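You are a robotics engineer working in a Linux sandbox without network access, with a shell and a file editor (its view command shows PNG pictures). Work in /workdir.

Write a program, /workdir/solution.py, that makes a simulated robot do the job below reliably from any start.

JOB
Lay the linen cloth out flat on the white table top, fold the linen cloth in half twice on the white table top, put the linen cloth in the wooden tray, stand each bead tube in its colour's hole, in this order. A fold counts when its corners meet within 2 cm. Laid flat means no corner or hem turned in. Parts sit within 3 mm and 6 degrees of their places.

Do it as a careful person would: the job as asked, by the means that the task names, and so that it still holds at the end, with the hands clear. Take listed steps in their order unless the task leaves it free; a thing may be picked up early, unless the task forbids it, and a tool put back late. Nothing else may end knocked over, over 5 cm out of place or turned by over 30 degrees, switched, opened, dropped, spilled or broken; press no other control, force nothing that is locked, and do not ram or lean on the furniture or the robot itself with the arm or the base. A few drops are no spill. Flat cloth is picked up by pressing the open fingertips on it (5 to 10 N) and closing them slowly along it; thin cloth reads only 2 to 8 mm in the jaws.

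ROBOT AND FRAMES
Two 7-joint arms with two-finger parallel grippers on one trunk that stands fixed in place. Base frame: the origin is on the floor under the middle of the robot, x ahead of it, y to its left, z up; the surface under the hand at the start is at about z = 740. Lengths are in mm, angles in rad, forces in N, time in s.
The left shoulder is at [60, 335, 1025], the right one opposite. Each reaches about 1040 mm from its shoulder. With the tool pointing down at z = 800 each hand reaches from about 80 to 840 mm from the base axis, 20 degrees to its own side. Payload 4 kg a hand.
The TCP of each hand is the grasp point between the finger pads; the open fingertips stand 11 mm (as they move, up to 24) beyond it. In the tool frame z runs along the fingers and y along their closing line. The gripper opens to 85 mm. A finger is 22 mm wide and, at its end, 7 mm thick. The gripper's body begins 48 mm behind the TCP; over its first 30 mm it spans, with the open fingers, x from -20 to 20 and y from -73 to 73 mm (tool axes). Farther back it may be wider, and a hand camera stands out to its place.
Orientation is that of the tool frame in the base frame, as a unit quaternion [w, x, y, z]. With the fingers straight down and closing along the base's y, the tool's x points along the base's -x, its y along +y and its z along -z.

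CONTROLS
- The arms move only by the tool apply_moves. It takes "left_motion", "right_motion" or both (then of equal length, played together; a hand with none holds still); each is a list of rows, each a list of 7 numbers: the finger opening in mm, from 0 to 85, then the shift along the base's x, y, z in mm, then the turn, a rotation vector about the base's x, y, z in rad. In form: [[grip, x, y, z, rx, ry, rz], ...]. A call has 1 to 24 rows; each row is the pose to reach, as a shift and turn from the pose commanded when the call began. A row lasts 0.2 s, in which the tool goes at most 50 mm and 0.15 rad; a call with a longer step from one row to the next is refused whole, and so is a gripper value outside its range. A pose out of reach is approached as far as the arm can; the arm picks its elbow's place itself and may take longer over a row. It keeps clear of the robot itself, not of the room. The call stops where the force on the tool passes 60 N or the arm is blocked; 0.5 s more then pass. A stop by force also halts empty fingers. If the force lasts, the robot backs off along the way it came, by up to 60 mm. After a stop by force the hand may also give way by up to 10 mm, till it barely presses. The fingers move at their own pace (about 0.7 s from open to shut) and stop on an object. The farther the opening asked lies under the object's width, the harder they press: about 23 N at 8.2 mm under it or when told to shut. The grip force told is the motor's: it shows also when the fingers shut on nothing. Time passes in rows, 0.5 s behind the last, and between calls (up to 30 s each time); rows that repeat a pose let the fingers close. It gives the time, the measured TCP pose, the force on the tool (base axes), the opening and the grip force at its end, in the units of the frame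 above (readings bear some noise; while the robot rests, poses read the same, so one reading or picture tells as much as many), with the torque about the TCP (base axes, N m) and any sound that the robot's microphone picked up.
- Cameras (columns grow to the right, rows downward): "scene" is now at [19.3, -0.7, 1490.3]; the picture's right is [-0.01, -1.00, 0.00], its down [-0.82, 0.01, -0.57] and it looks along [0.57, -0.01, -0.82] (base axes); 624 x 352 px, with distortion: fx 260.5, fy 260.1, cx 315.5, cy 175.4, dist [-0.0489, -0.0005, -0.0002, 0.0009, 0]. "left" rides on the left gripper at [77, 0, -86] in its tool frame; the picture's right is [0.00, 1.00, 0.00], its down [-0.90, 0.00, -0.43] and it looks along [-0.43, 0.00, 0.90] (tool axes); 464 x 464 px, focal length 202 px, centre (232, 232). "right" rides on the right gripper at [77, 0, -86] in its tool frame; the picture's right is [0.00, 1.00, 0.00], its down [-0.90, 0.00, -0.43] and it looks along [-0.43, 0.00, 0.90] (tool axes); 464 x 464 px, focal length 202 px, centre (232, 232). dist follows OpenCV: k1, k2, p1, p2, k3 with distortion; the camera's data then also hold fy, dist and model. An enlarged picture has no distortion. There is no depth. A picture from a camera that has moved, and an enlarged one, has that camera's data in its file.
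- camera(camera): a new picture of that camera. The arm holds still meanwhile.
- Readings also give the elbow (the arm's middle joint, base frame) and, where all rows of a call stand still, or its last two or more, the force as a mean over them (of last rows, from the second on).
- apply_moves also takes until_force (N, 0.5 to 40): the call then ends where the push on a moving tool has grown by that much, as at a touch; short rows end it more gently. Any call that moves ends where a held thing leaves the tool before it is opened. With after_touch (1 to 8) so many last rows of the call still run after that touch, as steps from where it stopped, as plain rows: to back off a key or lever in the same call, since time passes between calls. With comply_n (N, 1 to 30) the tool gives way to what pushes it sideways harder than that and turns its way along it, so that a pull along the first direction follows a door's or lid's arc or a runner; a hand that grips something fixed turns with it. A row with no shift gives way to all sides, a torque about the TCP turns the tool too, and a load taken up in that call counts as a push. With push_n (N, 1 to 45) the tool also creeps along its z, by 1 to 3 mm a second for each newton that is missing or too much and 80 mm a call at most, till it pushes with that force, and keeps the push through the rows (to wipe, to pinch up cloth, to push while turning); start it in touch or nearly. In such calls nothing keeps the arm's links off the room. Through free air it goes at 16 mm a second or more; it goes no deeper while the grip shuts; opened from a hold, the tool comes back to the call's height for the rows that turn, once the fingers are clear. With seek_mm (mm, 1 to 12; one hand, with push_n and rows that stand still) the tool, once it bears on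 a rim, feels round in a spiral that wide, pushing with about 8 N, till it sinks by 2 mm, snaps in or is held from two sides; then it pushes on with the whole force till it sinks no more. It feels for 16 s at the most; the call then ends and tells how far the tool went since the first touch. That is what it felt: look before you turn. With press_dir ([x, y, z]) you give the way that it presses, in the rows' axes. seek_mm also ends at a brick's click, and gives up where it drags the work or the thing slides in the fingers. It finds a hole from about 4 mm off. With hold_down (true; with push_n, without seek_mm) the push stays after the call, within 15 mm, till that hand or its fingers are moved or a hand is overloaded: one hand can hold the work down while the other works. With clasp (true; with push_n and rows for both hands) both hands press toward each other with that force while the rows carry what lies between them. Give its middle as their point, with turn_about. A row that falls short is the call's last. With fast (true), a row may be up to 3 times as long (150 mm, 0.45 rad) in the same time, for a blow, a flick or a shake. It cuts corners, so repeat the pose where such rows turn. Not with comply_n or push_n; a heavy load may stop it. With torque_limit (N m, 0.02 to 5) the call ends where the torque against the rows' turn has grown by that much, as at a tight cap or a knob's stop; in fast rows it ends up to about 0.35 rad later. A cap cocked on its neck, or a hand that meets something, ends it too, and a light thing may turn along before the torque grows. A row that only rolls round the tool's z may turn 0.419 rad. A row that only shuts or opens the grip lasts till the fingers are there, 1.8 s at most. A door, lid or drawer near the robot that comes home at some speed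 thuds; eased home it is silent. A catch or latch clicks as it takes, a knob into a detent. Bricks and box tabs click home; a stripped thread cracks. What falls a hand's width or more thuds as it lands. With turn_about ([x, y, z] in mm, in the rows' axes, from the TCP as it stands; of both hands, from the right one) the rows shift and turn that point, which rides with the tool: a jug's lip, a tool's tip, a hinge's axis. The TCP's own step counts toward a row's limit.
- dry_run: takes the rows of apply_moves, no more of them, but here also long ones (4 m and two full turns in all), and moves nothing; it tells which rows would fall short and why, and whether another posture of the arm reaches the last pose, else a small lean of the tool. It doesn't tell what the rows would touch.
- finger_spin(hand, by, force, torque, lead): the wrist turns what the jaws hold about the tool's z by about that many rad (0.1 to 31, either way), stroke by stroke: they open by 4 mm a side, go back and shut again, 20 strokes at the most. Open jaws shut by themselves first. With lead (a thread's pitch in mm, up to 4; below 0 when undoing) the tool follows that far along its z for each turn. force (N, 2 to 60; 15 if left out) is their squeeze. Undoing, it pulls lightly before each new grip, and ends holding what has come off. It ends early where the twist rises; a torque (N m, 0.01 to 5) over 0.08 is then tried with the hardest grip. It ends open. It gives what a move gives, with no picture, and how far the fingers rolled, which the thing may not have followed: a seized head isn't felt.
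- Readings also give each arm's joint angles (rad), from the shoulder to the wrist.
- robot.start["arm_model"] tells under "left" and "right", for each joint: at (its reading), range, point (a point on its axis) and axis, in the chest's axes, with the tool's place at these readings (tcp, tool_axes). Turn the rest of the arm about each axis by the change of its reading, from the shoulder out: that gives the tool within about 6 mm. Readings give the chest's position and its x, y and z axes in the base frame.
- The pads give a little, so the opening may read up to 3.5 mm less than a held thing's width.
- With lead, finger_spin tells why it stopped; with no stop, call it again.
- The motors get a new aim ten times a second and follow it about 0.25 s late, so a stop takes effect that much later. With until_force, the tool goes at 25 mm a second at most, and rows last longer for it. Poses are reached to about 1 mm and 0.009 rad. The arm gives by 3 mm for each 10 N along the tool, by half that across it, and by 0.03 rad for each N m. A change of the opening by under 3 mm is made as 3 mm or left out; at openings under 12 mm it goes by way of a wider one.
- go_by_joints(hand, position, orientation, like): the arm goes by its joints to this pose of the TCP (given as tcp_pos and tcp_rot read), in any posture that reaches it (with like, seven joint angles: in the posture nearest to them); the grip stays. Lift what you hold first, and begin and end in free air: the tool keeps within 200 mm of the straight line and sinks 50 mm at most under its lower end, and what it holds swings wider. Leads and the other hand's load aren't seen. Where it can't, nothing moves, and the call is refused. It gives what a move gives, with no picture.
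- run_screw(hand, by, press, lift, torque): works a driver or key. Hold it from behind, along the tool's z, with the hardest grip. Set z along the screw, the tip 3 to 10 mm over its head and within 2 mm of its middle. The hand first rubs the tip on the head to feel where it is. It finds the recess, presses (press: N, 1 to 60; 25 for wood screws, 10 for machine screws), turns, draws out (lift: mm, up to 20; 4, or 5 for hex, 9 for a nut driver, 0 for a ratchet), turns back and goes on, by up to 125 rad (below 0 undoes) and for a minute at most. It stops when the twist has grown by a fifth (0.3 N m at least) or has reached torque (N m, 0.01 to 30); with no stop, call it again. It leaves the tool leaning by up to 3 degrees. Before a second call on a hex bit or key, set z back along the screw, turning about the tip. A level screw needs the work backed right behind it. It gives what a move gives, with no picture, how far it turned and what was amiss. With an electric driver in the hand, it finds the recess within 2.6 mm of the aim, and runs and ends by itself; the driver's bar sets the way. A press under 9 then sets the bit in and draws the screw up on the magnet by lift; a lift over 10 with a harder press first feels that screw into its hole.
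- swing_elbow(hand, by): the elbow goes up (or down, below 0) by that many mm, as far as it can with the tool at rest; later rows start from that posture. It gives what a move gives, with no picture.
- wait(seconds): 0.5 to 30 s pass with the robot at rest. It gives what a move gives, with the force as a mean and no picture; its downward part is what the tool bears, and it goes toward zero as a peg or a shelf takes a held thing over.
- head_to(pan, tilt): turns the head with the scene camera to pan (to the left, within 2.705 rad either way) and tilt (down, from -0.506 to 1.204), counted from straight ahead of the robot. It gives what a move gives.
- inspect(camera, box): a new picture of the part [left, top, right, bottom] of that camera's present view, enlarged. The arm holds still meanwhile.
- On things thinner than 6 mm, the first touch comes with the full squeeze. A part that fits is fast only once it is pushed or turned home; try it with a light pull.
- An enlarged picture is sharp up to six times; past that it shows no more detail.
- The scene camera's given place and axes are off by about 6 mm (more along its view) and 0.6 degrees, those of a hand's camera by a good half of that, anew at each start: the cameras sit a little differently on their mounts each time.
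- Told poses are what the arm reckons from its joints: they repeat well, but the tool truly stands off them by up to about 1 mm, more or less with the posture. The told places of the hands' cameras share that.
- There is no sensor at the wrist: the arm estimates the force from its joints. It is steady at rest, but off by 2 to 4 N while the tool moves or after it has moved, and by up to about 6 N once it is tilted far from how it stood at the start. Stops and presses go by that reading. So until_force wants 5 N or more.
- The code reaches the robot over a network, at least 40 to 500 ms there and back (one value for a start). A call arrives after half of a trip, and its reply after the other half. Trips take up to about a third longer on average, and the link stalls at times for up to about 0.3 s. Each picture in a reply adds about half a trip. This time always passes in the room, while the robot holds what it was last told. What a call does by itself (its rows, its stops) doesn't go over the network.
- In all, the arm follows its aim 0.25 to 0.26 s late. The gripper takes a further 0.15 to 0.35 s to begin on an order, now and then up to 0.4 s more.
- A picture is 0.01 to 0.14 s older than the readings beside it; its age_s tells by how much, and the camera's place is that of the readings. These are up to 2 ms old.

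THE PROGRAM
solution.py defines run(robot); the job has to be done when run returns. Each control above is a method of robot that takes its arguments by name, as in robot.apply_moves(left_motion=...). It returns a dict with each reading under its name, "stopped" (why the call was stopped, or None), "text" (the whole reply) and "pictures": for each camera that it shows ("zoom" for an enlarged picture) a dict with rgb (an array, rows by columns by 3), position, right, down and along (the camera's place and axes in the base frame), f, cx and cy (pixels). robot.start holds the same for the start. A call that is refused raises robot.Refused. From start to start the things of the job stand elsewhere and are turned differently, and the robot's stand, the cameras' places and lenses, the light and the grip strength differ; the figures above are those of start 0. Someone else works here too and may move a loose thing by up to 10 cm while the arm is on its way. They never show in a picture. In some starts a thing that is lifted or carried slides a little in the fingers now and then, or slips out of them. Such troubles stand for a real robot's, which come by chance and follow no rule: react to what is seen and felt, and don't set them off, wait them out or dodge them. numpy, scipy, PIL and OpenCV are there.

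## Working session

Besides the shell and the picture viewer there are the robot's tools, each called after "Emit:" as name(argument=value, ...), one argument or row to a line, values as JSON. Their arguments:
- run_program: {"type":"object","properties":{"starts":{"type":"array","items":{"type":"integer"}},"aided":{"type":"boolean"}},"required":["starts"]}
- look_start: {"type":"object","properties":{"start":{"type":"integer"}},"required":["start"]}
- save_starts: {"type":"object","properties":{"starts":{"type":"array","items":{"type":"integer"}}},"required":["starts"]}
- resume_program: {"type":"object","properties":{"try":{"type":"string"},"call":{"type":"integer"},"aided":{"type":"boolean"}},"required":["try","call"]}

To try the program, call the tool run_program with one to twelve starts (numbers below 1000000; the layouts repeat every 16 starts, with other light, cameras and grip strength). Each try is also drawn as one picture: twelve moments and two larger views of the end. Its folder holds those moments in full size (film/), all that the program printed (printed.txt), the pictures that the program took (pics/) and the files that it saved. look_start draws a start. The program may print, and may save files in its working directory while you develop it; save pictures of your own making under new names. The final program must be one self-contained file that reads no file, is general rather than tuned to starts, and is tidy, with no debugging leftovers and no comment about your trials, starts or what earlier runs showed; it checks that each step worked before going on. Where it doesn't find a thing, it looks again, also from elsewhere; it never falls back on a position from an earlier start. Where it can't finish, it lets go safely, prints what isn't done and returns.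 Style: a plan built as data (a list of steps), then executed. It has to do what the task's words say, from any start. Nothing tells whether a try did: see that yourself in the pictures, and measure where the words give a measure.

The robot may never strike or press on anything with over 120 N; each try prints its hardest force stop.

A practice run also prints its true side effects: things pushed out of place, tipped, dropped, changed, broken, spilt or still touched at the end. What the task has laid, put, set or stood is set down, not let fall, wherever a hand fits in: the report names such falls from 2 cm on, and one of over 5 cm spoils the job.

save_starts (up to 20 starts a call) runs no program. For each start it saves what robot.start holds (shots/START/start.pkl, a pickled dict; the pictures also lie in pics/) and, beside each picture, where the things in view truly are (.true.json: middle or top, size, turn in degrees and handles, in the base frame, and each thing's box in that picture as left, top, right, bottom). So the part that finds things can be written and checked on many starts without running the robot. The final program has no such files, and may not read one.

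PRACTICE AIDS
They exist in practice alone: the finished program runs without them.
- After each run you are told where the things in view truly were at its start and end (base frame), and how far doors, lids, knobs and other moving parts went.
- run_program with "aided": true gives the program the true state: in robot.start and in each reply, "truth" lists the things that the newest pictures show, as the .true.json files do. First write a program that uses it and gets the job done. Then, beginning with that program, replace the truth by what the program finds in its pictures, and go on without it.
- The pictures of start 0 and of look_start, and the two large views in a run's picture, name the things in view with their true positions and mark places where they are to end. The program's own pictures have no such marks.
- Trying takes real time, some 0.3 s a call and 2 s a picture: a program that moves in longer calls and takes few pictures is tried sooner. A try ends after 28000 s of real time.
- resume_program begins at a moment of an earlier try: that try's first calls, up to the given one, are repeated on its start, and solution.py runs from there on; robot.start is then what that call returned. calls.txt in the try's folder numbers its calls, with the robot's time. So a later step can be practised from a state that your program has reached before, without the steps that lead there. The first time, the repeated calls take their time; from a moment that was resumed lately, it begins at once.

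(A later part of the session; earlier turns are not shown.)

```bash
cd /workdir; cat src/f_arms.py src/g_bench.py
```

```text
# ---------------------------------------------------------------- moving the arms

@dataclass(frozen=True)
class Pose:
    """Where a hand's fingertips are, the bearing of its camera's side, and how its fingers lean from straight down."""
    hand: str
    tip: np.ndarray
    yaw: float
    lean: np.ndarray

    @property
    def axes(self):
        return turn([self.lean[1], -self.lean[0], 0]) @ turn([0, 0, self.yaw]) @ np.diag([1., -1., -1.])

    @property
    def tcp(self):
        return self.tip - TIP_BEYOND_TCP * self.axes[:, 2]

    @property
    def reach(self):
        return norm(self.tip - WRIST_BEHIND_TIP * self.axes[:, 2] - SHOULDER[self.hand])

    @property
    def twist(self):
        """The yaw, counted from the way out from the shoulder."""
        return wrap(self.yaw - outward(self.hand, self.tip))

    def at(self, p=None, z=None):
        return replace(self, tip=at_height(self.tip if p is None else p, self.tip[2] if z is None else z))

    def shifted(self, way, z=None):
        return self.at(self.tip[:2] + way, z)

    def swung(self, angle):
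        """The same pose, turned about the upright through its fingertips."""
        return replace(self, yaw=self.yaw + angle, lean=turned(self.lean, angle))

    def within(self, reach=FULL_REACH):
        """The same pose, leaning outward as far as the arm needs."""
        pose, out = self, heading(outward(self.hand, self.tip))
        while pose.reach > reach and norm(pose.lean) < 1.3:
            pose = replace(pose, lean=pose.lean + .02 * out)
        return pose

    def numbers(self):
        return np.array([*self.tip, outward(self.hand, self.tip) + self.twist, *self.lean])

    def hull(self, opening):
        """Points on the outside of the fingers, the gripper's body, the camera and the wrist."""
        boxes = ((11, opening / 2 + 7, 0), (11, opening / 2 + 14, -24), (14, opening / 2 + 24, -40),
                 (20, 73, -72), (45, 45, -160), (45, 45, -330))
        points = [(a * x, b * y, z) for x, y, z in boxes for a in (-1, 0, 1) for b in (-1, -.5, 0, .5, 1)]
        points += [(100, y, z) for y in (-25, 25) for z in (-100, -140)]
        return self.tip + np.array(points, float) @ self.axes.T

    def balls(self, opening):
        """The middles and radii of balls that cover the fingers, the gripper's body, the camera and the wrist."""
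        pairs = ((opening / 2 + 4, -10, 14), (opening / 2 + 12, -45, 18), (opening / 4 + 24, -85, 30))
        balls = np.array([(0, side * y, z, radius) for y, z, radius in pairs for side in (-1, 1)] + [(78, 0, -120, 31)]
                         + [(0, 0, z, radius) for z, radius in ((-125, 45), (-175, 48), (-225, 50), (-280, 55), (-333, 60))])
        return self.tip + balls[:, :3] @ self.axes.T, balls[:, 3]


def clearance(left, right, opening):
    (left_middles, left_radii), (right_middles, right_radii) = left.balls(opening), right.balls(opening)
    return (np.linalg.norm(left_middles[:, None] - right_middles, axis=-1) - left_radii[:, None] - right_radii).min()


def apart(poses, opening):
    """The poses of one or both hands; both lean away from each other as far as they need to stay clear."""
    for _ in range(20 if len(poses) == 2 else 0):
        if clearance(*poses, opening) > 12:
            break
        poses = [replace(pose, lean=pose.lean + .03 * unit((other.tip - pose.tip)[:2])) for pose, other in zip(poses, poses[::-1])]
    return poses


def other_hand(hand):
    return HANDS[hand == "left"]


def outward(hand, p):
    return bearing(np.asarray(p)[:2] - SHOULDER[hand][:2])


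def upright(hand, p, z, yaw):
    return Pose(hand, at_height(p, z), yaw, np.zeros(2))


def level_pose(hand, p, z, yaw, least=0.):
    """The pose that leans least while both fingertips stay at one height, or None if none is in reach."""
    way = heading(yaw) * np.sign(np.cos(yaw - outward(hand, p)))
    for lean in np.arange(least, .95, .03):
        pose = Pose(hand, at_height(p, z), yaw, lean * way)
        if max(pose.reach, pose.at(z=z + 70).reach) < FULL_REACH:
            return pose
    return None


def viewpoint(hand, target, distance, twist=0.):
    """A pose whose camera sees the target past the fingers, their tips that far from it."""
    out = outward(hand, target)
    for lean in np.arange(.12, 1.1, .03):
        pose = Pose(hand, target, out + twist, lean * heading(out))
        pose = replace(pose, tip=target - pose.axes @ [50, 0, distance])
        if pose.reach < EASY_REACH:
            break
    return pose


def park_pose(hand):
    return Pose(hand, np.array([330., SIDE[hand] * 470, 1000.]), 0., np.array([.1, 0.]))


class Arms:
    """The robot's two arms and three cameras."""

    def __init__(self, robot):
        self.robot = robot
        self.reading = robot.start
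        self.opening = {hand: 85. if self.gap(hand) > 30 else 0. for hand in HANDS}
        self.mounts = {camera: np.zeros(6) for camera in (*HANDS, "scene")}
        self.head = robot.start["pictures"].get("scene")

    def call(self, control, **arguments):
        try:
            reply = getattr(self.robot, control)(**arguments)
        except self.robot.Refused as refusal:
            raise Trouble(f"{control} was refused: {refusal}") from refusal
        if "left_tcp_pos" in reply:
            self.reading = reply
        return reply

    def gap(self, hand):
        return self.reading[hand + "_finger_gap"]

    def pose(self, hand):
        axes = Rotation.from_quat(np.roll(self.reading[hand + "_tcp_rot"], -1)).as_matrix()
        lean = unit(axes[:2, 2]) * np.arccos(np.clip(-axes[2, 2], -1, 1))
        yaw = bearing(turn([-lean[1], lean[0], 0]) @ axes[:, 0])
        return Pose(hand, self.reading[hand + "_tcp_pos"] + TIP_BEYOND_TCP * axes[:, 2], yaw, lean)

    def rows(self, motions, **options):
        """Play rows as they are; a stop that was not asked for is trouble."""
        reply = self.call("apply_moves", **as_arguments(motions), **options)
        self.opening.update({hand: float(rows[-1][0]) for hand, rows in motions.items()})
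        if "left the tool" in (reply["stopped"] or ""):
            if all(self.gap(hand) > 26 for hand in motions):
                return False
            raise Slip("what was held has left the fingers")
        if reply["stopped"] and "until_force" not in options:
            raise Trouble(f"a move was stopped: {reply['stopped']}")
        return bool(reply["stopped"])

    def way_through(self, stations, step, turn_step, opening):
        stations = [station if isinstance(station, list) else [station] for station in stations]
        way = [[self.pose(pose.hand) for pose in stations[0]]]
        for start, end in zip(way[:1] + stations, stations):
            for between in poses_between(start, end, step, turn_step):
                way += poses_between(way[-1], apart(between, opening), step + 2, turn_step + .005)
        return way

    def rows_along(self, way, opening):
        return {start.hand: [[self.opening[start.hand] if opening is None else opening,
                              *(pose.tcp - start.tcp), *turn_between(start.axes, pose.axes)] for pose in later]
                for start, *later in zip(*way)}

    def move(self, *stations, opening=None, step=45., **options):
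        """Go through stations, each a pose or a list of poses, one for each moving hand. True if a touch ended it."""
        way = self.way_through(stations, step, .14, max(self.opening.values()) if opening is None else opening)
        for first in range(0, len(way) - 1, 24):
            if self.rows(self.rows_along(way[first:first + 25], opening), **options):
                return True
        for pose in way[-1]:
            if norm(self.pose(pose.hand).tip - pose.tip) > 25:
                raise Trouble(f"the {pose.hand} hand fell short of its aim")
        return False

    def could_move(self, *stations):
        """Whether the arms would get through these stations without meeting their limits or each other."""
        motions = self.rows_along(self.way_through(stations, 500., 1.5, 60.)[:25], None)
        try:
            text = self.call("dry_run", **as_arguments(motions))["text"]
            print("dry", text[:230]) if "fall short" in text else None  #D
            return "fall short" not in text
        except Trouble:
            return False

    def way_to(self, poses, height=860.):
        """The stations of the safe way to these poses: up, across, and down."""
        here = [self.pose(pose.hand) for pose in poses]
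        heights = [max(a.tip[2], b.tip[2], height) for a, b in zip(here, poses)]
        return [[pose.at(z=z).within() for pose, z in zip(ends, heights)] for ends in (here, poses)] + [list(poses)]

    def travel(self, *poses, opening=None, height=860.):
        self.move(*self.way_to(poses, height), opening=opening)

    def park(self, *hands):
        away = [park_pose(hand) for hand in hands or HANDS if norm(self.pose(hand).tip - park_pose(hand).tip) > 20]
        if away:
            self.travel(*away)

    def reset(self, hand):
        """Park the hand with its elbow up and its wrist in the middle of its range."""
        pose = park_pose(hand)
        self.call("go_by_joints", hand=hand, position=pose.tcp.tolist(), like=ELBOW_UP,
                  orientation=np.roll(Rotation.from_matrix(pose.axes).as_quat(), 1).tolist())

    def grip(self, hands, opening):
        self.rows({hand: [[opening, 0, 0, 0, 0, 0, 0]] for hand in hands})

    def rise(self, hands, height=30.):
        self.rows({hand: [[self.opening[hand], 0, 0, height * k / 2, 0, 0, 0] for k in (1, 2)] for hand in hands})

    def view(self, camera):
        picture = self.call("camera", camera=camera)["pictures"][camera]
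        if camera == "scene":
            self.head = picture
        return View(picture, camera, self.mounts[camera])

    def close_view(self, camera, points):
        """An enlarged picture of the part of the camera's view that holds these points."""
        if camera == "scene":
            whole = View(self.head) if self.head else self.view(camera)
        else:
            pose = self.pose(camera)
            right, down, along = (pose.axes @ CAMERA_AXES).T
            whole = View({**HAND_CAMERA, "position": pose.tcp + pose.axes @ CAMERA_ON_TOOL, "right": right,
                          "down": down, "along": along, "rgb": np.empty((464, 464, 0))})
        pixels = whole.pixel(points)
        low = np.clip(pixels.min(0), 0, whole.size - 40)
        high = np.clip(pixels.max(0), low + 40, whole.size)
        reply = self.call("inspect", camera=camera, box=[int(x) for x in (*low, *high)])
        return View(reply["pictures"]["zoom"], camera, self.mounts[camera])


def as_arguments(motions):
    return {hand + "_motion": np.array(rows, float).tolist() for hand, rows in motions.items()}


def poses_between(starts, ends, step, turn_step):
    """The stations from one to the next, near enough to each other for one row each."""
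    changes = [end.numbers() - start.numbers() for start, end in zip(starts, ends)]
    count = max(max((norm(d[:3]) + TIP_BEYOND_TCP * norm(d[4:])) / step, (abs(d[3]) + norm(d[4:])) / turn_step) for d in changes)
    stations = []
    for share in np.linspace(0, 1, int(count) + 2)[1:]:
        numbers = [start.numbers() + share * d for start, d in zip(starts, changes)]
        stations.append([Pose(start.hand, n[:3], n[3], n[4:]) for start, n in zip(starts, numbers)])
    return stations


def around(p, z, radius):
    return at_height(np.asarray(p)[:2] + radius * heading(np.arange(8) * np.pi / 4).T, z)


# ---------------------------------------------------------------- keeping track of the bench

class Bench:
    """The arms, and where the things were last seen."""

    def __init__(self, robot):
        self.arms = Arms(robot)
        self.table = None
        self.tray = None
        self.tubes = {}
        self.placed = set()
        self.cloth = None           # as last seen, if nothing has touched it since
        self.to_fold = None         # the way from the cloth's open side to its last fold
        self.setbacks = Counter()

    def top_at(self, points, margin):
        """The height of what stands at or near these points, the cloth aside."""
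        top = np.where(self.table.place(points)[..., 0] < margin - NEIGHBOUR_GAP, NEIGHBOUR_TOP, 0.)
        top = np.maximum(top, RACK_Z * (self.tray.distance(points) < margin) * (self.tray.inside(points) < margin))
        for tube in self.tubes.values():
            height = CAP_Z + (HOLE_FLOOR_Z - TABLE_Z) * (self.tray.distance(tube) < 0)
            top = np.maximum(top, height * (np.linalg.norm(points[..., :2] - tube, axis=-1) < CAP_RADIUS + margin))
        return top

    def has_room(self, pose, opening, margin=6.):
        hull = pose.hull(opening)
        body = (pose.tip - hull) @ pose.axes[:, 2] > 60
        return bool(np.all(hull[:, 2] > np.maximum(self.top_at(hull, margin), body * (TABLE_Z + 6)) + 4))

    def free_width(self, depth=400.):
        """How wide the lane is: the strip along the table's left edge that the tray leaves free, to this depth."""
        across = np.arange(0., 360., 2.)
        taken = self.tray.distance(self.table.point(across[:, None, None], np.arange(0., depth, 4.)[:, None])) < 0
        return across[taken.any(1)].min(initial=360.)

    def lane(self):
        """From the table's left edge to the middle of the lane."""
        return float(np.clip(self.free_width() / 2, CLOTH_SIDE / 2 + 6, 170))

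    def search(self, find):
        """Apply find to the head's view of the table and, till it finds something, to views from the hands."""
        self.arms.park()
        found = find(self.arms.close_view("scene", np.vstack([at_height(self.table.outline(), z) for z in (700, 830)])))
        for hand, across, depth in (("right", 480, 160), ("right", 480, 420), ("left", 180, 160), ("left", 180, 420)):
            if found is not None:
                break
            self.arms.travel(viewpoint(hand, at_height(self.table.point(across, depth), TABLE_Z), 280), opening=85)
            found = find(self.arms.view(hand))
            self.arms.park(hand)
        return found

    def tray_in(self, view):
        return find_tray(view, self.table.middle, 440)

    def tube_in(self, view, colour):
        """Roughly where the tube of this colour stands on the table, its ring on the rack aside."""
        ring = view.relevel(self.tray.hole(colour), RACK_Z, CAP_Z)

        def allowed(places):
            return self.table.holds(places, -10) & (np.linalg.norm(places - ring, axis=-1) > 30) \
                & (self.tray.distance(places) > -15)
        return spot_cap(view, colour, self.table.middle, 440, allowed)

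    def look_over(self):
        """Find the tray again, and such tubes as show; gives the view."""
        def find(view):
            tray = self.tray_in(view)
            if tray is None and (wood := find_wood(view, self.table)) is not None:
                tray = find_tray(self.arms.close_view(view.camera, around(wood, RACK_Z, 170)), wood, 170)
            if tray is None:
                return None
            self.tray = tray
            seen = {colour: tray.hole(colour) if colour in self.placed else self.tube_in(view, colour) for colour in HUES}
            self.tubes = {colour: tube for colour, tube in seen.items() if tube is not None}
            return view
        view = self.search(find)
        if view is None:
            raise Trouble("the tray was not found")
        return view


def find_the_table(bench):
    arms = bench.arms
    for hand in HANDS:
        arms.reset(hand)
    for head in (None, (0., .85), (.35, .95), (-.35, .95)):
        if head:
            arms.call("head_to", pan=head[0], tilt=head[1])
        bench.table = find_table(arms.view("scene"))
        if bench.table:
            return
    raise Trouble("the white table top was not found")


def sight_rings(bench, camera):
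    """The rays to the rings of the rack, in the camera's own axes, each with its view and its ring's rank."""
    view = bench.arms.close_view(camera, around(bench.tray.rack, RACK_Z, 125))
    rings = find_rings(view, bench.tray.rack, 135)
    if len(rings) < 2:
        raise Trouble("the rings did not show")
    return [(view, rank_of(colour), (at_height(p, RACK_Z) - view.position) @ view.axes) for colour, p in rings.items()]


def ring_misses(sightings, mount, rack, row):
    """By how much the rays miss their rings, if the camera sits like this on its mount and the rack lies like this."""
    misses = []
    for view, rank, ray in sightings:
        eye, way = view.position + view.axes @ mount[:3], view.axes @ turn(mount[3:]) @ ray
        misses += list(eye[:2] + way[:2] * (RACK_Z - eye[2]) / way[2] - rack - rank * HOLE_PITCH * heading(row))
    return np.array(misses)


def calibrate_hand_camera(bench, hand):
    """Find how the hand's camera truly sits on its mount, from three views of the rack's rings."""
    arms, sightings = bench.arms, []
    arms.mounts[hand] = np.zeros(6)
    bench.look_over()
    for twist, distance in ((-1.3, 130), (0., 270), (1.3, 130)):
        arms.travel(viewpoint(hand, at_height(bench.tray.rack, RACK_Z), distance, twist), opening=85, height=0.)
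        sightings += sight_rings(bench, hand)
    fit = least_squares(lambda x: np.append(ring_misses(sightings, x[:6], x[6:8], x[8]) / .3, x[:6] / HAND_MOUNT_DOUBT),
                        [0, 0, 0, 0, 0, 0, *bench.tray.rack, bearing(-left_of(bench.tray.to_rack))], loss="soft_l1")
    if np.percentile(np.abs(fit.fun[:-6]), 75) > 3:
        raise Trouble("the views of the rings do not agree")
    arms.mounts[hand] = fit.x[:6]


def calibrate_head_camera(bench):
    """Find how the head's camera truly sits, from the rings as it and the right hand's camera see them."""
    arms = bench.arms
    arms.mounts["scene"] = np.zeros(6)
    arms.travel(viewpoint("right", at_height(bench.tray.rack, RACK_Z), 150), opening=85, height=0.)
    tray = bench.tray_in(arms.close_view("right", around(bench.tray.rack, RACK_Z, 125)))
    bench.look_over()
    if tray is None or norm(tray.rack - bench.tray.rack) > 45:
        raise Trouble("the cameras do not agree about the tray")
    sightings, row = sight_rings(bench, "scene"), bearing(-left_of(tray.to_rack))
    arms.mounts["scene"] = least_squares(lambda x: np.append(ring_misses(sightings, x, tray.rack, row), x / HEAD_MOUNT_DOUBT),
                                         np.zeros(6)).x
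    bench.tray = tray


def measure_table(bench):
    """Find the table's near left corner more exactly, with the left hand's camera."""
    arms, table = bench.arms, bench.table
    arms.park("right")
    arms.travel(viewpoint("left", at_height(table.point(130, 130), TABLE_Z), 280), opening=85)
    bench.table = refine_table(arms.view("left"), table)
```

```bash
cd /workdir; cat src/h_handle.py src/i_flat.py
```

```text
# ---------------------------------------------------------------- looking at the cloth and taking hold of it

DOWN = [0, 0, -1]
WIPE_OPENING = 1.       # an opening of 0 is kept for holding cloth
CORNER_LAY = ((20, 400), (50, 350), (170, 230), (290, 110), (360, 35), (400, 12))       # depth and height of the hand


def look_at_cloth(bench):
    """The cloth, from as straight above as the left hand gets; the tray and the tubes are found again with it."""
    arms, table = bench.arms, bench.table

    def find(view):
        return find_cloth(view, table.middle, 520, table)

    cloth = find(bench.look_over()) or bench.search(find)
    for margin in (45, 110):
        if cloth is None:
            break
        middle, half = cloth.middle, min(np.linalg.norm(cloth.outline - cloth.middle, axis=1).max() + margin, 300)
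        arms.travel(viewpoint("left", at_height(middle, TABLE_Z), min(1.2 * half, 280)), opening=85)
        view = arms.close_view("left", around(middle, TABLE_Z, half))
        cloth = find_cloth(view, middle, half + 60, table)
        if cloth and np.all(view.shows(at_height(cloth.outline + (cloth.outline - cloth.middle) / 25, TABLE_Z))):
            bench.cloth = cloth
            report(bench, cloth)  #D
            return cloth
    raise Trouble("the cloth was not found")


def pinch_options(bench, hand, p, ridge, opening, slack=.8, z=TABLE_Z):
    """Poses that pinch up a ridge along about this bearing at p, with their costs, the best first."""
    options = []
    for off in np.arange(-slack, slack + .01, .1):
        for yaw in (ridge + off, ridge + off + np.pi):
            pose = level_pose(hand, p, z, yaw)
            if pose and abs(pose.twist) < 2.35 and bench.has_room(pose, opening):
                options.append((abs(off) + 1.5 * norm(pose.lean) + .1 * abs(pose.twist), pose))
    return sorted(options, key=lambda option: option[0])


def hover(pose, height=55.):
    return pose.at(z=pose.tip[2] + height)


def skim(pose, height=8.):
    """The pose with its lowest edge just above the cloth."""
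    return hover(pose, height + 11 * np.sin(norm(pose.lean)))


def pinch(bench, poses, opening, force):
    """Press the open fingertips on the cloth, close them along it, and lift a little. True if all hold cloth.

    Two hands come together by as much cloth as their inner fingers gather, so that neither pulls it from the other.
    """
    arms, hands, motions = bench.arms, [pose.hand for pose in poses], {}
    bench.cloth = None
    arms.move(*[[hover(pose) for pose in poses]] * 2, [skim(pose) for pose in poses], opening=opening)
    grips = [opening] * 4 + list(np.arange(opening - 10, 11, -10)) + [0, 0]
    for pose, other in zip(poses, poses[::-1]):
        inward = unit((other.tip - pose.tip)[:2])
        way = .55 * abs(pose.axes[:2, 1] @ inward) * inward
        motions[pose.hand] = [[grip, *((opening - grip) * way), 0, 0, 0, 0] for grip in grips]
    arms.rows(motions, push_n=force, press_dir=DOWN)
    arms.rise(hands)
    print("pinched", [(hand, arms.gap(hand)) for hand in hands])  #D
    return all(holds_cloth(arms, hand) for hand in hands)


def holds_cloth(arms, hand):
    return arms.opening[hand] == 0 and arms.gap(hand) > 1.


def release(arms, poses, opening):
    """Open the fingers just above the table and lift them clear."""
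    arms.move(*[[hover(pose, abs(pose.axes[2, 1]) * opening / 2) for pose in poses]] * 4, opening=opening)
    arms.rise([pose.hand for pose in poses], 40)


def press_open(arms, ways, opening):
    """Open the fingers while they press on the cloth, so that they spread their ridge; then slide each hand its way."""
    grips = [0, 0, 0, 0, *np.linspace(14, opening, int(opening / 11)), opening, opening]
    shares = np.linspace(0, 1, int(max(map(norm, ways.values())) / 7) + 1)[1:]
    rows = [(grip, 0.) for grip in grips] + [(opening, share) for share in shares]
    arms.rows({hand: [[grip, *(share * way), -grip ** 2 / 650, 0, 0, 0] for grip, share in rows] for hand, way in ways.items()},
              push_n=6, press_dir=DOWN)
    arms.rise(ways, 50)


def wipe(bench, *stations, step=6.):
    """Press the shut fingers on the cloth at the first station and draw it along through the others."""
    arms, hands = bench.arms, [pose.hand for pose in stations[0]]
    bench.cloth = None
    if len(hands) == 1:
        arms.park(other_hand(hands[0]))
    arms.move(*arms.way_to([hover(pose) for pose in stations[0]], 820.), [skim(pose, 3.) for pose in stations[0]], opening=WIPE_OPENING)
    way = [stations[0]] * 4
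    for station in stations[1:]:
        way += poses_between(way[-1], station, step, .14)
    for first in range(0, len(way) - 1, 24):
        arms.rows(arms.rows_along(way[first:first + 25], None), push_n=4, press_dir=DOWN)
    arms.rise(hands, 50)


def stroke(bench, p, way, z=TABLE_Z):
    """Smooth the cloth with one hand's shut fingers, from p along a way."""
    options = [(cost + (hand == "right"), pose) for hand in HANDS
               for cost, pose in pinch_options(bench, hand, p, bearing(way) + np.pi / 2, 0, 1.5, z)
               if bench.has_room(pose.shifted(way), 0, 3.) and pose.shifted(way).reach < FULL_REACH + 10]
    if options:
        pose = min(options, key=lambda option: option[0])[1]
        print("  stroke", pose.hand, bench.table.place(p), round(norm(way)))  #D
        wipe(bench, [pose], [pose.shifted(way)])


def lay_by_one_hand(bench, hand, yaw=None):
    """Hang the cloth from one hand and lay it down along the lane, so that its lowest corner comes free."""
    arms, now = bench.arms, bench.arms.pose(hand)
    places = [(bench.table.point(bench.lane(), depth), TABLE_Z + height) for depth, height in CORNER_LAY]
    yaw = outward(hand, places[-1][0]) + np.clip(now.twist, -2, 2) if yaw is None else yaw
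    stations = [upright(hand, p, z, yaw).within(700) for p, z in places]
    arms.move(now.at(z=stations[0].tip[2]).within(), stations[0], stations[0], step=40)
    arms.move(*stations[1:], step=28)
    release(arms, stations[-1:], 46)


def set_cloth_down(bench):
    """Lay whatever cloth the hands may still hold on the lane; even shut jaws that read empty can hold some."""
    arms, table = bench.arms, bench.table
    poses = [arms.pose(hand) for hand in HANDS if arms.opening[hand] == 0]
    if not poses:
        return
    middle = np.mean([pose.tip for pose in poses], 0)
    holders = [pose.hand for pose in poses if holds_cloth(arms, pose.hand)]
    if middle[2] < TABLE_Z + 60 and table.holds(middle, 10):
        release(arms, poses, 46)
    elif len(holders) == 1 or len(poses) == 1:
        hand = (holders or [poses[0].hand])[0]
        arms.grip([other_hand(hand)], 46)
        arms.park(other_hand(hand))
        lay_by_one_hand(bench, hand)
    else:
        low = [pose.shifted(table.point(bench.lane(), 280) - middle[:2], TABLE_Z + 25).within() for pose in poses]
        arms.move([pose.at(z=max(middle[2], TABLE_Z + 100)).within() for pose in poses], low, step=30)
        release(arms, low, 46)


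# ---------------------------------------------------------------- laying the cloth flat

CORNER_DEPTH, CORNER_OPENING = 34., 46.
HEM_SPAN = CLOTH_SIDE - 68.
AWAY, TOWARD = 1, -1
HEM_LAY = {AWAY: ((-45, 290), (-45, 140), (25, 90), (130, 55), (280, 30)),       # depth and height of the hands
           TOWARD: ((390, 285), (320, 245), (195, 135), (110, 60), (58, 30))}
FLAT_ROUNDS = 24


@dataclass
class Hold:
    """A corner of the outline, the pose that pinches it, and the hand's yaw when the corner is laid down."""
    corner: Corner
    pose: Pose
    final_yaw: float


def pinch_place(table, corner):
    """Where to pinch a corner: a little way in, or farther if it hangs over the table's edge."""
    depth = np.clip(17 / np.sin(np.radians(corner.angle / 2) + .01), CORNER_DEPTH - min(corner.blunt, 8), 60)
    places = (corner.point + (depth + more) * corner.inward for more in range(0, 61, 10))
    return next((p for p in places if table.holds(p, 14)), None)


def hold_options(bench, hand, corner, final_place, final_inward):
    options = []
    p = pinch_place(bench.table, corner)
    for cost, pose in () if p is None else pinch_options(bench, hand, p, bearing(corner.inward), CORNER_OPENING):
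        final = upright(hand, final_place, TABLE_Z + 10, pose.yaw + bearing(final_inward) - bearing(corner.inward)).within()
        if abs(final.twist) < 2.4 and bench.has_room(final, CORNER_OPENING):
            options.append((cost + .1 * abs(final.twist - pose.twist), Hold(corner, pose, final.yaw)))
    return options[:16:2]


def peering(pose):
    """The pose from which the hand's camera sees the place of this pinch."""
    return replace(pose, tip=pose.tip - pose.axes @ [12, 0, 100])


def lay_place(bench, depth, across=0.):
    return bench.table.point(bench.lane() + across, depth)


def trust(corner, hints):
    """How likely a corner is one of the cloth's own, by its looks and by what was let go or missed near it."""
    near = [weight for p, weight in hints if norm(corner.point - p) < 50]
    return max([corner.likeness, *near]) + min([0., *near])


def hem_worth(cloth, first, second, hints):
    """How likely two corners end one hem; the two that were laid last are worth less."""
    length = norm(second.point - first.point)
    crooked = np.abs(sag(cloth.stretch(first.index, second.index))).max()
    trusts = trust(first, hints), trust(second, hints)
    hem = np.exp(-((length - CLOTH_SIDE + 8) / 28) ** 2 - (crooked / 35) ** 2) * max(trusts)
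    across = min(trusts) * (length > CLOTH_SIDE + 12)
    again = all(any(norm(corner.point - p) < 50 and weight > 0 for p, weight in hints) for corner in (first, second))
    return sum(trusts) + 1.2 * hem - 1.2 * across - 1.1 * again + min(length, 260) / 260 - crooked / 150


def choose_pair(bench, cloth, hints):
    """The two corners that most likely end a hem and that the hands can take, with the way to lay them."""
    table, choices = bench.table, []
    pairs = [(hem_worth(cloth, first, second, hints), first, second) for first in cloth.corners for second in cloth.corners
             if 135 < norm(second.point - first.point) < 335]
    for worth, first, second in sorted(pairs, key=lambda pair: -pair[0])[:10]:
        for way, corners in ((AWAY, (second, first)), (TOWARD, (first, second))):
            swing = abs(wrap(bearing(way * table.back) - bearing(-left_of(second.point - first.point))))
            if swing > 2.1 or worth < .6:
                continue
            lefts, rights = (hold_options(bench, hand, corner, lay_place(bench, HEM_LAY[way][-1][0], -SIDE[hand] * HEM_SPAN / 2),
                                          SIDE[hand] * table.right - way * table.back) for hand, corner in zip(HANDS, corners))
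            options = sorted(((a + b, [left, right]) for a, left in lefts for b, right in rights), key=lambda option: option[0])
            for cost, holds in options:
                if clearance(holds[0].pose, holds[1].pose, 60) > 25:
                    choices.append((worth - .15 * swing - .15 * cost - .05 * (way < 0), holds, way))
                    break
    for value, holds, way in sorted(choices, key=lambda choice: -choice[0])[:4]:
        if value > .6 and bench.arms.could_move(*bench.arms.way_to([peering(hold.pose) for hold in holds]), [skim(hold.pose) for hold in holds]):
            return holds, way
    return None


def choose_corner(bench, cloth, hints):
    """The outlying corner that is most likely one of the cloth's own and that a hand can take."""
    best = (-np.inf, None)
    for corner in cloth.corners + [cloth.corner_at(index) for index in cloth.four_corners()]:
        worth = trust(corner, hints) + .3 * np.exp(-corner.blunt / 4) + norm(corner.point - cloth.middle) / 150
        for hand in HANDS:
            for cost, hold in hold_options(bench, hand, corner, lay_place(bench, CORNER_LAY[-1][0]), -bench.table.back):
                value = worth - .2 * cost - .1 * (hand == "right")
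                if value > best[0]:
                    best = (value, hold)
    return best[1]


def take_corners(bench, holds):
    """Look at each corner closely and pinch it."""
    arms, poses = bench.arms, []
    if len(holds) == 1:
        arms.park(other_hand(holds[0].pose.hand))
    arms.travel(*(peering(hold.pose) for hold in holds), opening=60)
    for hold in holds:
        pose, corner = hold.pose, hold.corner
        near = find_cloth(arms.close_view(pose.hand, around(corner.point, TABLE_Z, 90)), corner.point, 110)
        again = min(near.corners, key=lambda other: norm(other.point - corner.point), default=None) if near else None
        p = pinch_place(bench.table, again) if again and norm(again.point - corner.point) < 25 else None
        if p is not None and bench.has_room(pose.at(p), CORNER_OPENING, 4.):
            pose = pose.at(p)
        if near is None or near.depth_of(pose.tip) < -6:
            raise Slip("the corner is not where it was")
        poses.append(pose)
    if not pinch(bench, poses, CORNER_OPENING, 10):
        raise Slip("the pinch came up empty")


def lay_by_hem(bench, holds, way):
    """Hang the cloth from both hands with the hem between them taut, and lay it down along the lane."""
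    arms = bench.arms

    def hands_at(depth, height, span):
        return [upright(hand, lay_place(bench, depth, -SIDE[hand] * span / 2), TABLE_Z + height, hold.final_yaw).within(700)
                for hand, hold in zip(HANDS, holds)]

    left, right = map(arms.pose, HANDS)
    span, middle, along = norm(left.tip - right.tip), (left.tip + right.tip)[:2] / 2, unit((left.tip - right.tip)[:2])
    slack = max(min(span, HEM_SPAN) - 30, min(span, 150))
    arms.move([pose.at(middle + SIDE[pose.hand] * along * min(span, slack + 15) / 2, TABLE_Z + 210).within() for pose in (left, right)],
              hands_at(*HEM_LAY[way][0], max(slack, 150)), step=40)
    arms.move(hands_at(*HEM_LAY[way][0], HEM_SPAN), step=8, until_force=5)
    span = norm(arms.pose("left").tip - arms.pose("right").tip)
    print("span", round(span), [arms.gap(hand) for hand in HANDS])  #D
    stations = [hands_at(depth, height, span) for depth, height in HEM_LAY[way][1:]]
    arms.move(*stations, step=25)
    landed = hands_at(HEM_LAY[way][-1][0], 0, span - 18)
    arms.move([skim(pose, 4.) for pose in landed], step=14)
    press_open(arms, {pose.hand: outward_slide(bench, pose, way) for pose in landed}, CORNER_OPENING + 4)


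def outward_slide(bench, pose, way):
    """The slide that draws a laid corner on and out, as far out as there is room."""
    slides = [20 * way * bench.table.back - out * SIDE[pose.hand] * bench.table.right for out in (20, 15, 10, 5, 0)]
    return next((slide for slide in slides if bench.has_room(pose.shifted(slide), CORNER_OPENING + 4, 3.)), slides[-1])


def shake_out(bench, cloth):
    """Pinch up a little of the top layer well inside the outline, and lay the cloth down anew from there."""
    options = []
    for p in cloth.middle + 22 * (np.mgrid[-5:6, -5:6].reshape(2, -1).T):
        depth = cloth.depth_of(p)
        if depth > 20 and bench.table.holds(p, 25):
            z = TRAY_FLOOR_Z + 4 if bench.tray.inside(p) > 0 else TABLE_Z + 1
            options += [(cost - min(depth, 40) / 20 - norm(p - cloth.middle) / 150, pose) for hand in HANDS
                        for cost, pose in pinch_options(bench, hand, p, outward(hand, p), 50, 0., z)]
    if not options:
        raise Trouble("no part of the cloth is in reach")
    pose = min(options, key=lambda option: option[0])[1]
    print("  ACT shake", pose.hand, bench.table.place(pose.tip))  #D
    bench.arms.park(other_hand(pose.hand))
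    bench.arms.travel(hover(pose), opening=36)
    if pinch(bench, [pose], 36, 8) or pinch(bench, [pose], 50, 11):
        lay_by_one_hand(bench, pose.hand)
    else:
        release(bench.arms, [hover(pose, 12)], 46)


def spread_once(bench, cloth, hints, hands):
    """One lay: by two corners, by one, or from inside, as far as they offer. Gives the hints for the next."""
    arms = bench.arms
    pair = choose_pair(bench, cloth, hints) if hands > 1 else None
    holds = pair[0] if pair else [choose_corner(bench, cloth, hints) if hands else None]
    try:
        if holds[0] is None:
            shake_out(bench, cloth)
            return []
        report(bench, cloth, holds, pair and pair[1])  #D
        take_corners(bench, holds)
        if pair:
            lay_by_hem(bench, *pair)
        else:
            lay_by_one_hand(bench, holds[0].pose.hand, holds[0].final_yaw)
    except Trouble as trouble:
        print("TROUBLE", trouble)  #D
        missed = [(hold.corner.point, -.4) for hold in holds if hold and not holds_cloth(arms, hold.pose.hand)]
        recover(bench)
        return hints + missed
    return [(arms.pose(hold.pose.hand).tip[:2], .85 * trust(hold.corner, hints)) for hold in holds]


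def square_for(bench, corners):
    """Where four corners belong: on the nearest square of the cloth's size that fits on the lane."""
    places = bench.table.place(corners)
    middle = places.mean(0)
    spokes = np.arctan2(*(places - middle).T[::-1]) - np.pi / 4
    skew = np.angle(np.exp(4j * spokes).sum()) / 4
    spokes = np.round((spokes - skew) / (np.pi / 2)) * np.pi / 2 + np.pi / 4
    width = bench.free_width(middle[1] + 160)
    skew = np.clip(skew, *np.array([-1, 1]) * np.clip((width - 16) / CLOTH_SIDE - 1, 0, .15))
    half = CLOTH_SIDE / 2 * (np.cos(skew) + abs(np.sin(skew)))
    middle = np.maximum(np.minimum(middle, (width - half - 8, 215)), (half + 7, half + 12))
    return bench.table.point(*(middle + CLOTH_SIDE / np.sqrt(2) * heading(spokes + skew).T).T[..., None])


def smooth(bench, cloth):
    """Draw each corner of the open cloth out to its place. False if that is too far."""
    corners = [cloth.corner_at(index) for index in cloth.four_corners()]
    points = np.array([corner.point for corner in corners])
    square = square_for(bench, points)
    if np.linalg.norm(square - points, axis=1).max() > 75:
        return False
    strokes = []
    for corner, aim in zip(corners, square):
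        out, way = unit(aim - square.mean(0)), aim - corner.point
        if way @ out > 3 or way @ out > -4 and (corner.angle < 80 or corner.blunt > 4):
            strokes.append((way @ out, corner.point + 24 * corner.inward, way + (5 + max(abs(cross(way, out)) / 2 - way @ out, 0)) * out))
    for _, p, way in sorted(strokes, key=lambda item: -item[0]):
        stroke(bench, p, way)
    return bool(strokes)


def lies_on_lane(bench, cloth):
    return np.all(bench.table.holds(cloth.outline, -3)) and bench.tray.distance(cloth.outline).min() > -3


def lay_flat(bench):
    hints, best, idle, before = [], 0., 0, 0.
    for _ in range(FLAT_ROUNDS):
        cloth = look_at_cloth(bench)
        if clear_lane(bench):
            cloth = look_at_cloth(bench)
        if cloth.flaw() is None and lies_on_lane(bench, cloth) and first_ridge(bench, cloth):
            return
        share = cloth.area / CLOTH_SIDE ** 2
        if (share > before + .015 or cloth.flaw() is None) and cloth.is_open() and smooth(bench, cloth):
            before = share
            continue
        idle, best, before = 0 if share > min(best + .06, .66) else idle + 1, max(best, share), 0.
        hands = 2 if idle < 2 else 1 if idle == 2 else 0
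        hints = spread_once(bench, cloth, hints, hands)
        if not hands:
            best = 0.
    raise Trouble("the cloth does not lie flat")
```

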